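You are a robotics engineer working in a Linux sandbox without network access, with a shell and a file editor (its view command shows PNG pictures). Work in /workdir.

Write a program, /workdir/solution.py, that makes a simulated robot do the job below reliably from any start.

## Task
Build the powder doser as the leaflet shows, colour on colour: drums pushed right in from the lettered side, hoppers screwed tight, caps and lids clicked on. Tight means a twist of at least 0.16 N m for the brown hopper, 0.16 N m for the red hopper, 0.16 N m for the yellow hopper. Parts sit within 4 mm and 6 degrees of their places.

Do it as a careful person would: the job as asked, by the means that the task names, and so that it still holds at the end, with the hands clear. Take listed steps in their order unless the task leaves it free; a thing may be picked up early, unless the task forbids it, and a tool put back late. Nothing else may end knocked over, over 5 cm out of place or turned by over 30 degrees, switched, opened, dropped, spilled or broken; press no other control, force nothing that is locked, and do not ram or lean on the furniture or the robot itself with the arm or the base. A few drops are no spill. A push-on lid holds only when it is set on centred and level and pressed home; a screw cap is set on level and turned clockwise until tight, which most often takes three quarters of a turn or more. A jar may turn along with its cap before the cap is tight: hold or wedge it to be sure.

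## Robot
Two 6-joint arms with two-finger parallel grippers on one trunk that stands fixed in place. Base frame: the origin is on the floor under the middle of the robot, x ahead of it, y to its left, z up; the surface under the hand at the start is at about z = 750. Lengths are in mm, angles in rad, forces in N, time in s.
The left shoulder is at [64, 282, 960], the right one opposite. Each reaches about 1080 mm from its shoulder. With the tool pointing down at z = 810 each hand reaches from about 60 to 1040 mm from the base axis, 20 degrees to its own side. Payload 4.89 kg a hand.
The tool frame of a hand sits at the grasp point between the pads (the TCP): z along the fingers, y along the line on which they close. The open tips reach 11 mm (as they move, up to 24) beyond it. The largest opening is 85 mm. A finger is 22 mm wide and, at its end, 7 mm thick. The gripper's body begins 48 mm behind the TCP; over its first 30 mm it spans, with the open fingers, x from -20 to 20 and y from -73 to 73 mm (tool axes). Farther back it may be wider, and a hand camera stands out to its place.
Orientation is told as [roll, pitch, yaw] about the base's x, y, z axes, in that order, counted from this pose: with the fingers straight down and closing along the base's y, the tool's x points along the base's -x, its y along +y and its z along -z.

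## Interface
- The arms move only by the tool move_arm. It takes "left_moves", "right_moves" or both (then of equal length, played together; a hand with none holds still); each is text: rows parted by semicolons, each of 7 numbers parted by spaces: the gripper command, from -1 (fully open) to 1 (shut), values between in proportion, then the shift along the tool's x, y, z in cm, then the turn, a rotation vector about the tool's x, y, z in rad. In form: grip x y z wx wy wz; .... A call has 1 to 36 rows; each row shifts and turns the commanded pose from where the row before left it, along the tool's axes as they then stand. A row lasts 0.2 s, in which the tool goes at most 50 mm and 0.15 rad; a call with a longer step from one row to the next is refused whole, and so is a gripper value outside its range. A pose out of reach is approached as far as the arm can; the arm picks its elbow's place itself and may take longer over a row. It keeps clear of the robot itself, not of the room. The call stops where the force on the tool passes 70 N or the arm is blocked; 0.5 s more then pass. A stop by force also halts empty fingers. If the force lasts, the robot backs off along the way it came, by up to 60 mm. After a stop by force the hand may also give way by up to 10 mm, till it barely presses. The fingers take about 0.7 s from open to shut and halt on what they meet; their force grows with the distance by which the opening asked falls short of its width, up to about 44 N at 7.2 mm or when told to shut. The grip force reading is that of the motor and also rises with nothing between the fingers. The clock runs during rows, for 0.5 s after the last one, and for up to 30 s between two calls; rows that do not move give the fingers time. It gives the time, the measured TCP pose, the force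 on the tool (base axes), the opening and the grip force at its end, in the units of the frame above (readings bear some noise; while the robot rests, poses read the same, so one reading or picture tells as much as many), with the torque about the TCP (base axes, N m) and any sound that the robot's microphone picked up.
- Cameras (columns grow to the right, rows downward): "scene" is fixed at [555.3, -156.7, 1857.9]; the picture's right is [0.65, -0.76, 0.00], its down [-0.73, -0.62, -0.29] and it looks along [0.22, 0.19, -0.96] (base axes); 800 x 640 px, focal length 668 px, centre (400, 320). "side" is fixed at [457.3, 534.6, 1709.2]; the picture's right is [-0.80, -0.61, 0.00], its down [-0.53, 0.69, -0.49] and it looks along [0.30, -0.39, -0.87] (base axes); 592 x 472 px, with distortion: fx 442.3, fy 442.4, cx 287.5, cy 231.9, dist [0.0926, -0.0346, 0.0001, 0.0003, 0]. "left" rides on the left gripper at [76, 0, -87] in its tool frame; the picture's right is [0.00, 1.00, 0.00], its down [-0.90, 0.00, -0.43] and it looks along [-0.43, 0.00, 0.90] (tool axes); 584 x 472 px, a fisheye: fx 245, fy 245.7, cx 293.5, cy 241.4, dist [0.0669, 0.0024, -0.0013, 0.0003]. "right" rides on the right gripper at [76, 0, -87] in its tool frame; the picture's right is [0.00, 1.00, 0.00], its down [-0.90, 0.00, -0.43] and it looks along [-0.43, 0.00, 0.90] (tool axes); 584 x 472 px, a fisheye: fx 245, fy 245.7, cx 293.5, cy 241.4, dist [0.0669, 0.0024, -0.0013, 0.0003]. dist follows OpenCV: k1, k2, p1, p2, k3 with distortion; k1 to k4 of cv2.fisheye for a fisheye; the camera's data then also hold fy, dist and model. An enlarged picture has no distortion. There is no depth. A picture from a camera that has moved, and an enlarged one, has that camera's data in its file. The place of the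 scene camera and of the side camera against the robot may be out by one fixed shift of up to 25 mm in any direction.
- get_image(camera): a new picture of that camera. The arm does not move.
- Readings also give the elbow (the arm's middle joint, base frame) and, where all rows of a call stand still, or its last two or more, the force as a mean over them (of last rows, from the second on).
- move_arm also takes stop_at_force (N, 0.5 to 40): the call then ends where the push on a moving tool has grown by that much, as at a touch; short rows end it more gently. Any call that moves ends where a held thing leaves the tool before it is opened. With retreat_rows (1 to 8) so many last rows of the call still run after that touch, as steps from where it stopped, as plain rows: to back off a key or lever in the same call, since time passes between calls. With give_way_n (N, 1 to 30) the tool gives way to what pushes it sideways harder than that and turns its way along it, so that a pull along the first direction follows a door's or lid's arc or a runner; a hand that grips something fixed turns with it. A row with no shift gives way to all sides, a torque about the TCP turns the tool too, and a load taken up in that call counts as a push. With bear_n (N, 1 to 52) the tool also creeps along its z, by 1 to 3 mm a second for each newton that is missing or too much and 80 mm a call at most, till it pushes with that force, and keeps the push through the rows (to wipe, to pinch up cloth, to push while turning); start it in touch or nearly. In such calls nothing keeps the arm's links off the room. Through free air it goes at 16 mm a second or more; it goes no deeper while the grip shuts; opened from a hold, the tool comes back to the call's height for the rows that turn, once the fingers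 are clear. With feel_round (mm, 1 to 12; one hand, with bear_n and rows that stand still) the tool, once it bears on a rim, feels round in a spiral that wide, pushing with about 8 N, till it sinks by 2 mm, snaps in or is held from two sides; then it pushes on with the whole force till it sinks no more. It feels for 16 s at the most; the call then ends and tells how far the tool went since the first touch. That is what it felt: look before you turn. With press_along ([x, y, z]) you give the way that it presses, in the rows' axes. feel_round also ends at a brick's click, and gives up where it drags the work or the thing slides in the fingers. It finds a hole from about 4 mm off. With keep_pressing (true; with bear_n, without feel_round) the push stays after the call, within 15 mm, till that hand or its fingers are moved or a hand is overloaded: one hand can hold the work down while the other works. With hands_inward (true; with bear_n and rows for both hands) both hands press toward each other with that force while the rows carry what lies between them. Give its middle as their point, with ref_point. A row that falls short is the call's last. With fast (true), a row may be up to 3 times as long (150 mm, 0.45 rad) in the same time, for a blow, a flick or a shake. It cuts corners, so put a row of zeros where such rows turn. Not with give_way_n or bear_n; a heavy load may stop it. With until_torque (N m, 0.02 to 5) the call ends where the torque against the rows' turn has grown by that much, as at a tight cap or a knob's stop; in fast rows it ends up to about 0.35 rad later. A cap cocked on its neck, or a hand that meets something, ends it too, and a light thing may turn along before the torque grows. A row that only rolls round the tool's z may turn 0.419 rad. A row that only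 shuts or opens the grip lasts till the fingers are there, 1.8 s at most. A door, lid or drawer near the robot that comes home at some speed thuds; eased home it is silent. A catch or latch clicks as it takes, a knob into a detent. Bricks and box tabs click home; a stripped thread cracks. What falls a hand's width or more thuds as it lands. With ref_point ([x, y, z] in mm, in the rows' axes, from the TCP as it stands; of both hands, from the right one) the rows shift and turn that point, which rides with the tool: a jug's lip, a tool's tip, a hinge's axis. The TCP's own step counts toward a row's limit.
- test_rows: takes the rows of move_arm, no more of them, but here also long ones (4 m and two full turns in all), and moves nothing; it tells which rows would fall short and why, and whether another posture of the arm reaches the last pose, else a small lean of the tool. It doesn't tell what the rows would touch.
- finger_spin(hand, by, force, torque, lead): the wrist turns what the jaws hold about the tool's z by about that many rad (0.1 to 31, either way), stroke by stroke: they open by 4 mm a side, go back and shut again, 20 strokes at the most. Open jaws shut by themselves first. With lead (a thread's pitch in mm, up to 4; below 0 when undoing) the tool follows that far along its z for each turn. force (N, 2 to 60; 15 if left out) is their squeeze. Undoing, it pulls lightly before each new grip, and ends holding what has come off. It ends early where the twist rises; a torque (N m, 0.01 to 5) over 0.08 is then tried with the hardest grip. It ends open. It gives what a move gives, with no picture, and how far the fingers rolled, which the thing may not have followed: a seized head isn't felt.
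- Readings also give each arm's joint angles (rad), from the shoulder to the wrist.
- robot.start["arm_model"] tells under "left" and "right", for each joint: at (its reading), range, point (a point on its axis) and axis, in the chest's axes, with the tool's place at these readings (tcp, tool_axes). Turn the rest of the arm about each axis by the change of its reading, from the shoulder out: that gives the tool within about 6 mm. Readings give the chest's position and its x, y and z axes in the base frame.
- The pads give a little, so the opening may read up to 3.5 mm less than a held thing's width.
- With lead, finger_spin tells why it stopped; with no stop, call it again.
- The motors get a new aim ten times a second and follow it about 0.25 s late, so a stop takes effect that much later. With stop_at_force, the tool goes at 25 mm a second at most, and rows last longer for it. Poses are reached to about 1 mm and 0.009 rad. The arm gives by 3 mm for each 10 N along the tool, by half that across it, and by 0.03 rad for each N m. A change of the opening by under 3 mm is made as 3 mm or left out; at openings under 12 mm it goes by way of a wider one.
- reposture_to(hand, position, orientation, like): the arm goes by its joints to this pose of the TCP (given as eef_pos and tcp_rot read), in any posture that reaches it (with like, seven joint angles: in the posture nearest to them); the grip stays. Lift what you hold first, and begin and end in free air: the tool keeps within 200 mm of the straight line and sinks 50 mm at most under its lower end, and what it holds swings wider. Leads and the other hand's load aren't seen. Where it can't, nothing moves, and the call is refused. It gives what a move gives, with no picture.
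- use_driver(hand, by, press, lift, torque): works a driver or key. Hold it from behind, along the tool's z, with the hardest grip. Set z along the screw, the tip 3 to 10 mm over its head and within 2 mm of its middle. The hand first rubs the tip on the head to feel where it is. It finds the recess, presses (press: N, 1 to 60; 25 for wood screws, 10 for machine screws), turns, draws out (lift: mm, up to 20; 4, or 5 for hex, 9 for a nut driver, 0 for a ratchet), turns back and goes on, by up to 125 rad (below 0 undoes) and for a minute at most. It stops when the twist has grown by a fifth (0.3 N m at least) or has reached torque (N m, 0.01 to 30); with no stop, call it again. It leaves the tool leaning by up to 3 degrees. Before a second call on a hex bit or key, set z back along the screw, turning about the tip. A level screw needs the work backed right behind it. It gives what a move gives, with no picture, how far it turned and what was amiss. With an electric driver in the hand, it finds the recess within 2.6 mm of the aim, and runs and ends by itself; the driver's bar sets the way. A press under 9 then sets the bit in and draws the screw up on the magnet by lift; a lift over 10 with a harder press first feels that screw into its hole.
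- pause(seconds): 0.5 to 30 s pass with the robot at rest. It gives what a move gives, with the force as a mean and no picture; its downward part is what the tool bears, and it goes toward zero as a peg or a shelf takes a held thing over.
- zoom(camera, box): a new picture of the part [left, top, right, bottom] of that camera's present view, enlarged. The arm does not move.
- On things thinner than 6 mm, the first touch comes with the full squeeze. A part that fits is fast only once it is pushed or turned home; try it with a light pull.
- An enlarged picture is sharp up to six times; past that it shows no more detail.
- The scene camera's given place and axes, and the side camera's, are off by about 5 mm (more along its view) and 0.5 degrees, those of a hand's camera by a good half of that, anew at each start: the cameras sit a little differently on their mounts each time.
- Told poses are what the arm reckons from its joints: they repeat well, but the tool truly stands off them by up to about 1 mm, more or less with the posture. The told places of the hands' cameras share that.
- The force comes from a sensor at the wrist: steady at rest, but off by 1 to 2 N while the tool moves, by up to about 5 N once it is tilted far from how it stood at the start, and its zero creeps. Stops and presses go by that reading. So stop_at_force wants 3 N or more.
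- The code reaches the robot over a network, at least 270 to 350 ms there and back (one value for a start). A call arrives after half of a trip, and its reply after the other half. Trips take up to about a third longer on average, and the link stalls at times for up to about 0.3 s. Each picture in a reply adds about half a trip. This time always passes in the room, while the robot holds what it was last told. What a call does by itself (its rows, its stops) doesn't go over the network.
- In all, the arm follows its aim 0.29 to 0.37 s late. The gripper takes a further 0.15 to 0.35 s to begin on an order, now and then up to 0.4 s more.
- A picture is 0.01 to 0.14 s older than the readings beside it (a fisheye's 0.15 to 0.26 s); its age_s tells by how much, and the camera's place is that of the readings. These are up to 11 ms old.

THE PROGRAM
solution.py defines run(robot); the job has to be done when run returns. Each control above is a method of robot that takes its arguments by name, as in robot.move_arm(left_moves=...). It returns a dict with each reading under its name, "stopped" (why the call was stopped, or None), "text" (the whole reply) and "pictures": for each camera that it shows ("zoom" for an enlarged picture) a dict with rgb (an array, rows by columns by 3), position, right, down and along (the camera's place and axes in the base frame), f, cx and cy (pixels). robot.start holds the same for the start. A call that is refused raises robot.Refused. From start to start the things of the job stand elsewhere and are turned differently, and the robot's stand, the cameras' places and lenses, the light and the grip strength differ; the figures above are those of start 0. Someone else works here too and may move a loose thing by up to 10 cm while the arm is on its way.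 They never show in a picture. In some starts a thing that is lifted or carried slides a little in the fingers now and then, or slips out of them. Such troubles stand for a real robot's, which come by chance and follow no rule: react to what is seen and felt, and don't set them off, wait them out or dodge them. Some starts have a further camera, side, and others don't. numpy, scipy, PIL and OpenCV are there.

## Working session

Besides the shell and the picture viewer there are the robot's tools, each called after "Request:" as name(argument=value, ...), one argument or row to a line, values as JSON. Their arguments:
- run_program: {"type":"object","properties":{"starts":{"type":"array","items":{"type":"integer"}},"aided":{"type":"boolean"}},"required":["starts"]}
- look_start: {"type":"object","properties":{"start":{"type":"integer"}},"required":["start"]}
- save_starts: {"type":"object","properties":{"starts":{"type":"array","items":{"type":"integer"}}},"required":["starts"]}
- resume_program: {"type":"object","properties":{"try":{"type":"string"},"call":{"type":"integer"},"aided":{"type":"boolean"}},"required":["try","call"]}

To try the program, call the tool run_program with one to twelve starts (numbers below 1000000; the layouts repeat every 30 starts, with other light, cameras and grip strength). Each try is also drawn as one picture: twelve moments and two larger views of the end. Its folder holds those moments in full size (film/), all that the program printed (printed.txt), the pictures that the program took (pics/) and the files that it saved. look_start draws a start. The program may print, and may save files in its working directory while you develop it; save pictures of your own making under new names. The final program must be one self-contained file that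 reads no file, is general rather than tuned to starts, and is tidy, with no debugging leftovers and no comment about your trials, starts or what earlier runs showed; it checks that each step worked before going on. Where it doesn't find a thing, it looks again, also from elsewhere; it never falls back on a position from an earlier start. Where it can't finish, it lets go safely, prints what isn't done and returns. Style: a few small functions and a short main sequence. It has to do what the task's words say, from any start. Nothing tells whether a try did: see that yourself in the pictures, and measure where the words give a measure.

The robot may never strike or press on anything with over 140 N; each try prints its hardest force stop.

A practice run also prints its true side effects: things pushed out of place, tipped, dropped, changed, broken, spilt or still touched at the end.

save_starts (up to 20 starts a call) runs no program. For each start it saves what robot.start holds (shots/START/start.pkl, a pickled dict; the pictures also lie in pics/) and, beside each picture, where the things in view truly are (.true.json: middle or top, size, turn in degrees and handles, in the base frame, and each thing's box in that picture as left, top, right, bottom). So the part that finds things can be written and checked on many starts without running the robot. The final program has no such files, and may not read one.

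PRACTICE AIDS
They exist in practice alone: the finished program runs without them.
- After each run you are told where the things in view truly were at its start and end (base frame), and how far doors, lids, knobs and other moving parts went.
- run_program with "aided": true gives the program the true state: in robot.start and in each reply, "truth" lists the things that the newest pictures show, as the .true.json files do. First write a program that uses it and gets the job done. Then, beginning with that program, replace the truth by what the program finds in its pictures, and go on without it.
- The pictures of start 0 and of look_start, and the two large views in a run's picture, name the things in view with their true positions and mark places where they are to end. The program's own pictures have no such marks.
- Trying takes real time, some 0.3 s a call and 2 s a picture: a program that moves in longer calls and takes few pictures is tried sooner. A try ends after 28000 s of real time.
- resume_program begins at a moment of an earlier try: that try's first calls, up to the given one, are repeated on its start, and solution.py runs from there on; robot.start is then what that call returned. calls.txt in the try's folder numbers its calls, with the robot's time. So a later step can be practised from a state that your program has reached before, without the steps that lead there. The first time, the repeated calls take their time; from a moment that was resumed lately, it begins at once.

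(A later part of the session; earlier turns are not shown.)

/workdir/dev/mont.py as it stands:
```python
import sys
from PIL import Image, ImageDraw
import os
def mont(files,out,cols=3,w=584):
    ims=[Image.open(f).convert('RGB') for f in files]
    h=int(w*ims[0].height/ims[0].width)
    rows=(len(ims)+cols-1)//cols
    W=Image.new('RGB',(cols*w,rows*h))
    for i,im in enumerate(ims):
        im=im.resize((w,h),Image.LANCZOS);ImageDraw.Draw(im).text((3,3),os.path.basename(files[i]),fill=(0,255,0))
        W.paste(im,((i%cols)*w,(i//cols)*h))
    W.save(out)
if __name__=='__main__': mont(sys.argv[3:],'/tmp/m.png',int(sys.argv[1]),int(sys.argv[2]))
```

Request:
run_program(
  starts=[0,1,2,4,8,9,12,13,14,19],
  aided=true,
)

```text
start 0: the program ran to its end; ended at 136 s after 88 calls; force stops 0; side effects: none; picture: runs/023_start0/film.png
truly, at the start (base frame, mm): doser plinth middle [864.0, 52.0, 758.0], turned -90.0 degrees; doser bridge middle [989.0, 56.0, 758.0], turned -91.0 degrees; beech upright middle [955.0, 265.0, 813.0], turned -90.0 degrees; beech upright middle [955.0, -165.0, 813.0], turned -90.0 degrees; portion cup middle [730.0, 295.0, 778.0], turned 104.0 degrees; brown valve housing middle [736.0, 109.0, 779.0], turned 140.0 degrees; dosing drum middle [723.0, 388.0, 770.0], turned -118.0 degrees; portion cup middle [1005.0, 339.0, 774.0], turned 64.0 degrees; red valve housing middle [692.0, -148.0, 779.0], turned -174.0 degrees; dosing drum middle [693.0, -233.0, 762.0], turned -166.0 degrees; portion cup middle [694.0, -18.0, 768.0], turned -156.0 degrees; yellow valve housing middle [684.0, -405.0, 779.0], turned -105.0 degrees; dosing drum middle [755.0, -295.0, 776.0], turned -90.0 degrees; black locking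 cap middle [1018.0, 406.0, 758.0], turned 152.0 degrees; black locking cap middle [904.0, -237.0, 768.0], turned -69.0 degrees; brown hopper middle [1086.0, 485.0, 778.0], turned -175.0 degrees
truly, at the end (base frame, mm): doser plinth middle [864.0, 52.0, 758.0], turned -90.0 degrees; doser bridge middle [989.0, 56.0, 758.0], turned -91.0 degrees; beech upright middle [955.0, 265.0, 813.0], turned -90.0 degrees; beech upright middle [955.0, -165.0, 813.0], turned -90.0 degrees; portion cup middle [730.0, 295.0, 778.0], turned 104.0 degrees; brown valve housing middle [736.0, 109.0, 779.0], turned 140.0 degrees; dosing drum middle [723.0, 388.0, 770.0], turned -118.0 degrees; portion cup middle [1005.0, 339.0, 774.0], turned 64.0 degrees; red valve housing middle [692.0, -148.0, 779.0], turned -174.0 degrees; dosing drum middle [693.0, -233.0, 762.0], turned -166.0 degrees; portion cup middle [694.0, -18.0, 768.0], turned -156.0 degrees; yellow valve housing middle [684.0, -405.0, 779.0], turned -105.0 degrees; dosing drum middle [755.0, -295.0, 776.0], turned -90.0 degrees; black locking cap middle [1018.0, 406.0, 758.0], turned 152.0 degrees; black locking cap middle [904.0, -237.0, 768.0], turned -69.0 degrees; brown hopper middle [1086.0, 485.0, 778.0], turned -175.0 degrees
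wall 187 2 /workdir/runs/023_start0
off right 0 0.1 [-0.9  0.6  1.1] None 0.5255359935466607
done 42 176

start 1: the program ran to its end; ended at 136 s after 88 calls; force stops 0; side effects: none; picture: runs/023_start1/film.png
truly, at the start (base frame, mm): doser plinth middle [795.0, 0.0, 758.0], turned -90.0 degrees; doser bridge middle [916.0, 2.0, 758.0], turned -93.0 degrees; beech upright middle [890.0, 222.0, 813.0], turned -93.0 degrees; beech upright middle [905.0, -215.0, 813.0], turned -90.0 degrees; portion cup middle [880.0, 344.0, 778.0], turned 65.0 degrees; brown valve housing middle [691.0, 55.0, 779.0], turned -37.0 degrees; dosing drum middle [687.0, 356.0, 772.0], turned -94.0 degrees; portion cup middle [960.0, 399.0, 768.0], turned 0.0 degrees; red valve housing middle [625.0, -324.0, 779.0], turned -137.0 degrees; dosing drum middle [662.0, -254.0, 768.0], turned 93.0 degrees; portion cup middle [627.0, -151.0, 768.0], turned -25.0 degrees; yellow valve housing middle [797.0, -219.0, 789.0], turned -174.0 degrees; dosing drum middle [705.0, -345.0, 776.0], turned -90.0 degrees; black locking cap middle [976.0, 317.0, 758.0], turned 128.0 degrees; black locking cap middle [897.0, -328.0, 768.0], turned 106.0 degrees; brown hopper middle [877.0, 437.0, 788.0], turned -17.0 degrees
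truly, at the end (base frame, mm): doser plinth middle [795.0, 0.0, 758.0], turned -90.0 degrees; doser bridge middle [916.0, 2.0, 758.0], turned -93.0 degrees; beech upright middle [890.0, 222.0, 813.0], turned -93.0 degrees; beech upright middle [905.0, -215.0, 813.0], turned -90.0 degrees; portion cup middle [880.0, 344.0, 778.0], turned 65.0 degrees; brown valve housing middle [691.0, 55.0, 779.0], turned -37.0 degrees; dosing drum middle [687.0, 356.0, 772.0], turned -94.0 degrees; portion cup middle [960.0, 399.0, 768.0], turned 0.0 degrees; red valve housing middle [625.0, -324.0, 779.0], turned -137.0 degrees; dosing drum middle [662.0, -254.0, 768.0], turned 93.0 degrees; portion cup middle [627.0, -151.0, 768.0], turned -25.0 degrees; yellow valve housing middle [797.0, -219.0, 789.0], turned -174.0 degrees; dosing drum middle [705.0, -345.0, 776.0], turned -90.0 degrees; black locking cap middle [976.0, 317.0, 758.0], turned 128.0 degrees; black locking cap middle [897.0, -328.0, 768.0], turned 106.0 degrees; brown hopper middle [877.0, 437.0, 788.0], turned -17.0 degrees
wall 218 2 /workdir/runs/023_start1
off left 800 525 [-0.3 -1.2  0.9] None 0.004462499467681087
off right 0 0.0 [-0.   0.5  1.8] None 0.0031756716985008467
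done 42 178

start 2: the program ran to its end; ended at 139 s after 88 calls; force stops 0; side effects: none; picture: runs/023_start2/film.png
truly, at the start (base frame, mm): doser plinth middle [833.0, -54.0, 758.0], turned -88.0 degrees; doser bridge middle [968.0, -53.0, 758.0], turned -93.0 degrees; beech upright middle [946.0, 168.0, 813.0], turned -93.0 degrees; beech upright middle [955.0, -265.0, 813.0], turned -90.0 degrees; portion cup middle [692.0, 152.0, 773.0], turned 56.0 degrees; brown valve housing middle [880.0, 162.0, 789.0], turned 98.0 degrees; dosing drum middle [751.0, 273.0, 776.0], turned -93.0 degrees; portion cup middle [966.0, 234.0, 778.0], turned 101.0 degrees; red valve housing middle [666.0, -456.0, 779.0], turned 15.0 degrees; dosing drum middle [653.0, -316.0, 762.0], turned -177.0 degrees; portion cup middle [679.0, -183.0, 768.0], turned -65.0 degrees; yellow valve housing middle [1024.0, -344.0, 779.0], turned 168.0 degrees; dosing drum middle [679.0, -365.0, 762.0], turned -42.0 degrees; black locking cap middle [899.0, 341.0, 768.0], turned -118.0 degrees; black locking cap middle [905.0, -362.0, 768.0], turned -163.0 degrees; brown hopper middle [1086.0, 393.0, 778.0], turned 14.0 degrees
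truly, at the end (base frame, mm): doser plinth middle [833.0, -54.0, 758.0], turned -88.0 degrees; doser bridge middle [968.0, -53.0, 758.0], turned -93.0 degrees; beech upright middle [946.0, 168.0, 813.0], turned -93.0 degrees; beech upright middle [955.0, -265.0, 813.0], turned -90.0 degrees; portion cup middle [692.0, 152.0, 773.0], turned 56.0 degrees; brown valve housing middle [880.0, 162.0, 789.0], turned 98.0 degrees; dosing drum middle [751.0, 273.0, 776.0], turned -93.0 degrees; portion cup middle [966.0, 234.0, 778.0], turned 101.0 degrees; red valve housing middle [666.0, -456.0, 779.0], turned 15.0 degrees; dosing drum middle [653.0, -316.0, 762.0], turned -177.0 degrees; portion cup middle [679.0, -183.0, 768.0], turned -65.0 degrees; yellow valve housing middle [1024.0, -344.0, 779.0], turned 168.0 degrees; dosing drum middle [679.0, -365.0, 762.0], turned -42.0 degrees; black locking cap middle [899.0, 341.0, 768.0], turned -118.0 degrees; black locking cap middle [905.0, -362.0, 768.0], turned -163.0 degrees; brown hopper middle [1086.0, 393.0, 778.0], turned 14.0 degrees
wall 253 2 /workdir/runs/023_start2
off left 0 0.1 [-2.2 -0.3  1.9] None 0.004243093200500156
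off right 0 0.0 [ 1.7  0.4 -1.2] None 0.0017682853981285521
done 42 178

start 4: the program ran to its end; ended at 136 s after 88 calls; force stops 0; side effects: none; picture: runs/023_start4/film.png
truly, at the start (base frame, mm): doser plinth middle [845.0, 50.0, 758.0], turned -90.0 degrees; doser bridge middle [963.0, 52.0, 758.0], turned -89.0 degrees; beech upright middle [955.0, 265.0, 813.0], turned -90.0 degrees; beech upright middle [955.0, -165.0, 813.0], turned -90.0 degrees; portion cup middle [729.0, 182.0, 768.0], turned 24.0 degrees; brown valve housing middle [706.0, 53.0, 779.0], turned 129.0 degrees; dosing drum middle [778.0, 314.0, 772.0], turned -59.0 degrees; portion cup middle [975.0, 531.0, 768.0], turned 83.0 degrees; red valve housing middle [690.0, -129.0, 779.0], turned -124.0 degrees; dosing drum middle [766.0, -151.0, 772.0], turned -146.0 degrees; portion cup middle [665.0, -317.0, 768.0], turned 91.0 degrees; yellow valve housing middle [748.0, -436.0, 779.0], turned -22.0 degrees; dosing drum middle [755.0, -295.0, 776.0], turned -90.0 degrees; black locking cap middle [981.0, 397.0, 768.0], turned -123.0 degrees; black locking cap middle [1054.0, -240.0, 758.0], turned 125.0 degrees; brown hopper middle [870.0, 517.0, 780.0], turned 135.0 degrees
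truly, at the end (base frame, mm): doser plinth middle [845.0, 50.0, 758.0], turned -90.0 degrees; doser bridge middle [963.0, 52.0, 758.0], turned -89.0 degrees; beech upright middle [955.0, 265.0, 813.0], turned -90.0 degrees; beech upright middle [955.0, -165.0, 813.0], turned -90.0 degrees; portion cup middle [729.0, 182.0, 768.0], turned 24.0 degrees; brown valve housing middle [706.0, 53.0, 779.0], turned 129.0 degrees; dosing drum middle [778.0, 314.0, 772.0], turned -59.0 degrees; portion cup middle [975.0, 531.0, 768.0], turned 83.0 degrees; red valve housing middle [690.0, -129.0, 779.0], turned -124.0 degrees; dosing drum middle [766.0, -151.0, 772.0], turned -146.0 degrees; portion cup middle [665.0, -317.0, 768.0], turned 91.0 degrees; yellow valve housing middle [748.0, -436.0, 779.0], turned -22.0 degrees; dosing drum middle [755.0, -295.0, 776.0], turned -90.0 degrees; black locking cap middle [981.0, 397.0, 768.0], turned -123.0 degrees; black locking cap middle [1054.0, -240.0, 758.0], turned 125.0 degrees; brown hopper middle [870.0, 517.0, 780.0], turned 135.0 degrees
wall 221 2 /workdir/runs/023_start4
off right 900 -525 [ 0.7 -0.6  1.3] None 0.003438332550730875
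off right 0 0.1 [-1.3  0.3  1.2] None 0.004020099434898963
done 42 177

start 8: the program ran to its end; ended at 132 s after 88 calls; force stops 0; side effects: none; picture: runs/023_start8/film.png
truly, at the start (base frame, mm): doser plinth middle [745.0, 100.0, 758.0], turned -90.0 degrees; doser bridge middle [874.0, 89.0, 758.0], turned -88.0 degrees; beech upright middle [829.0, 310.0, 813.0], turned -94.0 degrees; beech upright middle [855.0, -115.0, 813.0], turned -90.0 degrees; portion cup middle [617.0, 71.0, 768.0], turned -124.0 degrees; brown valve housing middle [594.0, 169.0, 779.0], turned -20.0 degrees; dosing drum middle [537.0, 470.0, 762.0], turned 111.0 degrees; portion cup middle [686.0, 329.0, 778.0], turned 152.0 degrees; red valve housing middle [576.0, -31.0, 779.0], turned -111.0 degrees; dosing drum middle [555.0, -180.0, 762.0], turned -165.0 degrees; portion cup middle [684.0, -136.0, 778.0], turned -180.0 degrees; yellow valve housing middle [767.0, -353.0, 779.0], turned 89.0 degrees; dosing drum middle [655.0, -245.0, 776.0], turned -90.0 degrees; black locking cap middle [837.0, 433.0, 768.0], turned -94.0 degrees; black locking cap middle [781.0, -145.0, 768.0], turned -100.0 degrees; brown hopper middle [797.0, 523.0, 788.0], turned 116.0 degrees
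truly, at the end (base frame, mm): doser plinth middle [745.0, 100.0, 758.0], turned -90.0 degrees; doser bridge middle [874.0, 89.0, 758.0], turned -88.0 degrees; beech upright middle [829.0, 310.0, 813.0], turned -94.0 degrees; beech upright middle [855.0, -115.0, 813.0], turned -90.0 degrees; portion cup middle [617.0, 71.0, 768.0], turned -124.0 degrees; brown valve housing middle [594.0, 169.0, 779.0], turned -20.0 degrees; dosing drum middle [537.0, 470.0, 762.0], turned 111.0 degrees; portion cup middle [686.0, 329.0, 778.0], turned 152.0 degrees; red valve housing middle [576.0, -31.0, 779.0], turned -111.0 degrees; dosing drum middle [555.0, -180.0, 762.0], turned -165.0 degrees; portion cup middle [684.0, -136.0, 778.0], turned -180.0 degrees; yellow valve housing middle [767.0, -353.0, 779.0], turned 89.0 degrees; dosing drum middle [655.0, -245.0, 776.0], turned -90.0 degrees; black locking cap middle [837.0, 433.0, 768.0], turned -94.0 degrees; black locking cap middle [781.0, -145.0, 768.0], turned -100.0 degrees; brown hopper middle [797.0, 523.0, 788.0], turned 116.0 degrees
wall 185 2 /workdir/runs/023_start8
off right 900 -525 [-0.7  0.2 -1.4] None 0.003438332550730875
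off right 0 0.0 [ 2.  -0.8  1. ] None 0.006899946756027485
done 42 183

start 9: the program ran to its end; ended at 138 s after 88 calls; force stops 0; side effects: none; picture: runs/023_start9/film.png
truly, at the start (base frame, mm): doser plinth middle [745.0, 50.0, 758.0], turned -90.0 degrees; doser bridge middle [875.0, 50.0, 758.0], turned -90.0 degrees; beech upright middle [855.0, 265.0, 813.0], turned -90.0 degrees; beech upright middle [855.0, -165.0, 813.0], turned -90.0 degrees; portion cup middle [586.0, 250.0, 768.0], turned -25.0 degrees; brown valve housing middle [743.0, 475.0, 789.0], turned 144.0 degrees; dosing drum middle [666.0, 285.0, 772.0], turned 133.0 degrees; portion cup middle [953.0, 477.0, 768.0], turned 57.0 degrees; red valve housing middle [647.0, -1.0, 779.0], turned 52.0 degrees; dosing drum middle [608.0, -187.0, 768.0], turned 83.0 degrees; portion cup middle [764.0, -207.0, 778.0], turned 178.0 degrees; yellow valve housing middle [927.0, -358.0, 779.0], turned -4.0 degrees; dosing drum middle [655.0, -295.0, 776.0], turned -90.0 degrees; black locking cap middle [919.0, 407.0, 758.0], turned -26.0 degrees; black locking cap middle [908.0, -261.0, 761.0], turned 82.0 degrees; brown hopper middle [820.0, 441.0, 788.0], turned -93.0 degrees
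truly, at the end (base frame, mm): doser plinth middle [745.0, 50.0, 758.0], turned -90.0 degrees; doser bridge middle [875.0, 50.0, 758.0], turned -90.0 degrees; beech upright middle [855.0, 265.0, 813.0], turned -90.0 degrees; beech upright middle [855.0, -165.0, 813.0], turned -90.0 degrees; portion cup middle [586.0, 250.0, 768.0], turned -25.0 degrees; brown valve housing middle [743.0, 475.0, 789.0], turned 144.0 degrees; dosing drum middle [666.0, 285.0, 772.0], turned 133.0 degrees; portion cup middle [953.0, 477.0, 768.0], turned 57.0 degrees; red valve housing middle [647.0, -1.0, 779.0], turned 52.0 degrees; dosing drum middle [608.0, -187.0, 768.0], turned 83.0 degrees; portion cup middle [764.0, -207.0, 778.0], turned 178.0 degrees; yellow valve housing middle [927.0, -358.0, 779.0], turned -4.0 degrees; dosing drum middle [655.0, -295.0, 776.0], turned -90.0 degrees; black locking cap middle [919.0, 407.0, 758.0], turned -26.0 degrees; black locking cap middle [908.0, -261.0, 761.0], turned 82.0 degrees; brown hopper middle [820.0, 441.0, 788.0], turned -93.0 degrees
wall 186 2 /workdir/runs/023_start9
off left 0 0.0 [ 1.4 -0.1  0.8] None 0.0022539025793427863
off right 0 0.0 [-0.2 -0.2  1.8] None 0.005204124315750403
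done 42 183

start 12: the program ran to its end; ended at 136 s after 88 calls; force stops 0; side effects: none; picture: runs/023_start12/film.png
truly, at the start (base frame, mm): doser plinth middle [798.0, 45.0, 758.0], turned -87.0 degrees; doser bridge middle [925.0, 50.0, 758.0], turned -90.0 degrees; beech upright middle [905.0, 265.0, 813.0], turned -90.0 degrees; beech upright middle [905.0, -165.0, 813.0], turned -90.0 degrees; portion cup middle [650.0, 243.0, 773.0], turned 126.0 degrees; brown valve housing middle [910.0, 318.0, 789.0], turned 43.0 degrees; dosing drum middle [719.0, 412.0, 772.0], turned 68.0 degrees; portion cup middle [775.0, 510.0, 773.0], turned 23.0 degrees; red valve housing middle [1008.0, -234.0, 779.0], turned 144.0 degrees; dosing drum middle [613.0, -213.0, 762.0], turned 17.0 degrees; portion cup middle [639.0, 50.0, 768.0], turned 87.0 degrees; yellow valve housing middle [624.0, -127.0, 779.0], turned 46.0 degrees; dosing drum middle [705.0, -295.0, 776.0], turned -90.0 degrees; black locking cap middle [872.0, 393.0, 768.0], turned 105.0 degrees; black locking cap middle [849.0, -158.0, 768.0], turned 114.0 degrees; brown hopper middle [1036.0, 473.0, 778.0], turned -165.0 degrees
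truly, at the end (base frame, mm): doser plinth middle [798.0, 45.0, 758.0], turned -87.0 degrees; doser bridge middle [925.0, 50.0, 758.0], turned -90.0 degrees; beech upright middle [905.0, 265.0, 813.0], turned -90.0 degrees; beech upright middle [905.0, -165.0, 813.0], turned -90.0 degrees; portion cup middle [650.0, 243.0, 773.0], turned 126.0 degrees; brown valve housing middle [910.0, 318.0, 789.0], turned 43.0 degrees; dosing drum middle [719.0, 412.0, 772.0], turned 68.0 degrees; portion cup middle [775.0, 510.0, 773.0], turned 23.0 degrees; red valve housing middle [1008.0, -234.0, 779.0], turned 144.0 degrees; dosing drum middle [613.0, -213.0, 762.0], turned 17.0 degrees; portion cup middle [639.0, 50.0, 768.0], turned 87.0 degrees; yellow valve housing middle [624.0, -127.0, 779.0], turned 46.0 degrees; dosing drum middle [705.0, -295.0, 776.0], turned -90.0 degrees; black locking cap middle [872.0, 393.0, 768.0], turned 105.0 degrees; black locking cap middle [849.0, -158.0, 768.0], turned 114.0 degrees; brown hopper middle [1036.0, 473.0, 778.0], turned -165.0 degrees
wall 256 2 /workdir/runs/023_start12
off left 0 0.0 [2.6 0.1 0.6] None 0.002097239976503479
off right 0 0.0 [-2.3  1.4  1.2] None 0.00440862303856782
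done 42 172

start 13: the program ran to its end; ended at 134 s after 88 calls; force stops 0; side effects: none; picture: runs/023_start13/film.png
truly, at the start (base frame, mm): doser plinth middle [755.0, 56.0, 758.0], turned -92.0 degrees; doser bridge middle [868.0, 67.0, 758.0], turned -87.0 degrees; beech upright middle [840.0, 278.0, 813.0], turned -91.0 degrees; beech upright middle [865.0, -156.0, 813.0], turned -90.0 degrees; portion cup middle [606.0, 147.0, 768.0], turned 121.0 degrees; brown valve housing middle [924.0, 467.0, 779.0], turned -19.0 degrees; dosing drum middle [642.0, 376.0, 776.0], turned -91.0 degrees; portion cup middle [723.0, 498.0, 778.0], turned 134.0 degrees; red valve housing middle [589.0, -72.0, 779.0], turned 7.0 degrees; dosing drum middle [611.0, -193.0, 767.0], turned 107.0 degrees; portion cup middle [637.0, 31.0, 768.0], turned 39.0 degrees; yellow valve housing middle [562.0, -311.0, 779.0], turned -64.0 degrees; dosing drum middle [665.0, -286.0, 776.0], turned -90.0 degrees; black locking cap middle [921.0, 415.0, 758.0], turned 119.0 degrees; black locking cap middle [895.0, -193.0, 768.0], turned 56.0 degrees; brown hopper middle [814.0, 450.0, 788.0], turned -179.0 degrees
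truly, at the end (base frame, mm): doser plinth middle [755.0, 56.0, 758.0], turned -92.0 degrees; doser bridge middle [868.0, 67.0, 758.0], turned -87.0 degrees; beech upright middle [840.0, 278.0, 813.0], turned -91.0 degrees; beech upright middle [865.0, -156.0, 813.0], turned -90.0 degrees; portion cup middle [606.0, 147.0, 768.0], turned 121.0 degrees; brown valve housing middle [924.0, 467.0, 779.0], turned -19.0 degrees; dosing drum middle [642.0, 376.0, 776.0], turned -91.0 degrees; portion cup middle [723.0, 498.0, 778.0], turned 134.0 degrees; red valve housing middle [589.0, -72.0, 779.0], turned 7.0 degrees; dosing drum middle [611.0, -193.0, 767.0], turned 107.0 degrees; portion cup middle [637.0, 31.0, 768.0], turned 39.0 degrees; yellow valve housing middle [562.0, -311.0, 779.0], turned -64.0 degrees; dosing drum middle [665.0, -286.0, 776.0], turned -90.0 degrees; black locking cap middle [921.0, 415.0, 758.0], turned 119.0 degrees; black locking cap middle [895.0, -193.0, 768.0], turned 56.0 degrees; brown hopper middle [814.0, 450.0, 788.0], turned -179.0 degrees
wall 186 2 /workdir/runs/023_start13
off left 900 225 [ 0.9 -0.3 -1.6] None 0.00021942636907655667
done 42 181

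start 14: the program ran to its end; ended at 135 s after 88 calls; force stops 0; side effects: none; picture: runs/023_start14/film.png
truly, at the start (base frame, mm): doser plinth middle [695.0, 50.0, 758.0], turned -90.0 degrees; doser bridge middle [819.0, 44.0, 758.0], turned -87.0 degrees; beech upright middle [818.0, 268.0, 813.0], turned -88.0 degrees; beech upright middle [805.0, -165.0, 813.0], turned -90.0 degrees; portion cup middle [618.0, 272.0, 778.0], turned -88.0 degrees; brown valve housing middle [557.0, 160.0, 779.0], turned 74.0 degrees; dosing drum middle [616.0, 357.0, 776.0], turned -88.0 degrees; portion cup middle [525.0, 267.0, 768.0], turned -13.0 degrees; red valve housing middle [587.0, -52.0, 779.0], turned 40.0 degrees; dosing drum middle [574.0, -186.0, 771.0], turned 61.0 degrees; portion cup middle [869.0, -239.0, 768.0], turned -56.0 degrees; yellow valve housing middle [879.0, -320.0, 779.0], turned 29.0 degrees; dosing drum middle [605.0, -295.0, 776.0], turned -90.0 degrees; black locking cap middle [833.0, 360.0, 768.0], turned 143.0 degrees; black locking cap middle [782.0, -263.0, 768.0], turned -58.0 degrees; brown hopper middle [871.0, 460.0, 782.0], turned -20.0 degrees
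truly, at the end (base frame, mm): doser plinth middle [695.0, 50.0, 758.0], turned -90.0 degrees; doser bridge middle [819.0, 44.0, 758.0], turned -87.0 degrees; beech upright middle [818.0, 268.0, 813.0], turned -88.0 degrees; beech upright middle [805.0, -165.0, 813.0], turned -90.0 degrees; portion cup middle [618.0, 272.0, 778.0], turned -88.0 degrees; brown valve housing middle [557.0, 160.0, 779.0], turned 74.0 degrees; dosing drum middle [616.0, 357.0, 776.0], turned -88.0 degrees; portion cup middle [525.0, 267.0, 768.0], turned -13.0 degrees; red valve housing middle [587.0, -52.0, 779.0], turned 40.0 degrees; dosing drum middle [574.0, -186.0, 771.0], turned 61.0 degrees; portion cup middle [869.0, -239.0, 768.0], turned -56.0 degrees; yellow valve housing middle [879.0, -320.0, 779.0], turned 29.0 degrees; dosing drum middle [605.0, -295.0, 776.0], turned -90.0 degrees; black locking cap middle [833.0, 360.0, 768.0], turned 143.0 degrees; black locking cap middle [782.0, -263.0, 768.0], turned -58.0 degrees; brown hopper middle [871.0, 460.0, 782.0], turned -20.0 degrees
wall 221 2 /workdir/runs/023_start14
off right 690 -225 [-1.1  0.2 -1.2] None 0.0003652581164082634
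off right 0 0.0 [ 3.5 -0.9 -0. ] None 0.005857304864799272
done 42 175

start 19: the program ran to its end; ended at 143 s after 88 calls; force stops 0; side effects: none; picture: runs/023_start19/film.png
truly, at the start (base frame, mm): doser plinth middle [851.0, -43.0, 758.0], turned -92.0 degrees; doser bridge middle [965.0, -33.0, 758.0], turned -89.0 degrees; beech upright middle [953.0, 178.0, 813.0], turned -88.0 degrees; beech upright middle [949.0, -258.0, 813.0], turned -90.0 degrees; portion cup middle [704.0, 39.0, 768.0], turned -115.0 degrees; brown valve housing middle [1030.0, 338.0, 779.0], turned -2.0 degrees; dosing drum middle [760.0, 222.0, 772.0], turned 32.0 degrees; portion cup middle [684.0, 129.0, 768.0], turned -109.0 degrees; red valve housing middle [741.0, -531.0, 779.0], turned 123.0 degrees; dosing drum middle [678.0, -271.0, 762.0], turned -19.0 degrees; portion cup middle [796.0, -308.0, 778.0], turned -50.0 degrees; yellow valve housing middle [923.0, -402.0, 789.0], turned 1.0 degrees; dosing drum middle [679.0, -360.0, 762.0], turned -10.0 degrees; black locking cap middle [1028.0, 272.0, 758.0], turned 44.0 degrees; black locking cap middle [893.0, -253.0, 768.0], turned -40.0 degrees; brown hopper middle [944.0, 425.0, 778.0], turned 95.0 degrees
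truly, at the end (base frame, mm): doser plinth middle [851.0, -43.0, 758.0], turned -92.0 degrees; doser bridge middle [965.0, -33.0, 758.0], turned -89.0 degrees; beech upright middle [953.0, 178.0, 813.0], turned -88.0 degrees; beech upright middle [949.0, -258.0, 813.0], turned -90.0 degrees; portion cup middle [704.0, 39.0, 768.0], turned -115.0 degrees; brown valve housing middle [1030.0, 338.0, 779.0], turned -2.0 degrees; dosing drum middle [760.0, 222.0, 772.0], turned 32.0 degrees; portion cup middle [684.0, 129.0, 768.0], turned -109.0 degrees; red valve housing middle [741.0, -531.0, 779.0], turned 123.0 degrees; dosing drum middle [678.0, -271.0, 762.0], turned -19.0 degrees; portion cup middle [796.0, -308.0, 778.0], turned -50.0 degrees; yellow valve housing middle [923.0, -402.0, 789.0], turned 1.0 degrees; dosing drum middle [679.0, -360.0, 762.0], turned -10.0 degrees; black locking cap middle [1028.0, 272.0, 758.0], turned 44.0 degrees; black locking cap middle [893.0, -253.0, 768.0], turned -40.0 degrees; brown hopper middle [944.0, 425.0, 778.0], turned 95.0 degrees
wall 221 2 /workdir/runs/023_start19
off left 0 0.1 [-1.3 -0.7  0.7] None 0.03994001595770624
off right 0 0.0 [2.5 0.4 0.8] None 0.17782713517835605
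done 42 176
```

```bash
sed -n 10,16p /tmp/ps.log; df -h /workdir | tail -1; du -sh /workdir/runs
```

```text
USER       PID %CPU %MEM    VSZ   RSS TTY      STAT START   TIME COMMAND
USER       PID %CPU %MEM    VSZ   RSS TTY      STAT START   TIME COMMAND
USER       PID %CPU %MEM    VSZ   RSS TTY      STAT START   TIME COMMAND
/dev/vda        252G  2.1G   80G   3% /
486M	/workdir/runs
```

```bash
cd /workdir; python3 dev/mont.py 7 280 $(ls runs/023_start12/pics/*zoom*.png); cat runs/023_start12/pics/$(ls runs/023_start12/pics | grep zoom.json | head -1); ls runs/023_start12; free -m
```

```text
{"position": [482.8, 525.0, 1137.4], "right": [-0.0016, 1.0, 0.0023], "down": [0.9021, 0.0004, 0.4315], "along": [0.4315, 0.0028, -0.9021], "f": 466.3, "cx": 291.8, "cy": 368.5, "age_s": 0.232}calls.txt
film
film.png
pics
printed.txt
solution.py
               total        used        free      shared  buff/cache   available
Mem:            3984         353        3602          13         251        3631
Swap:              0           0           0
```

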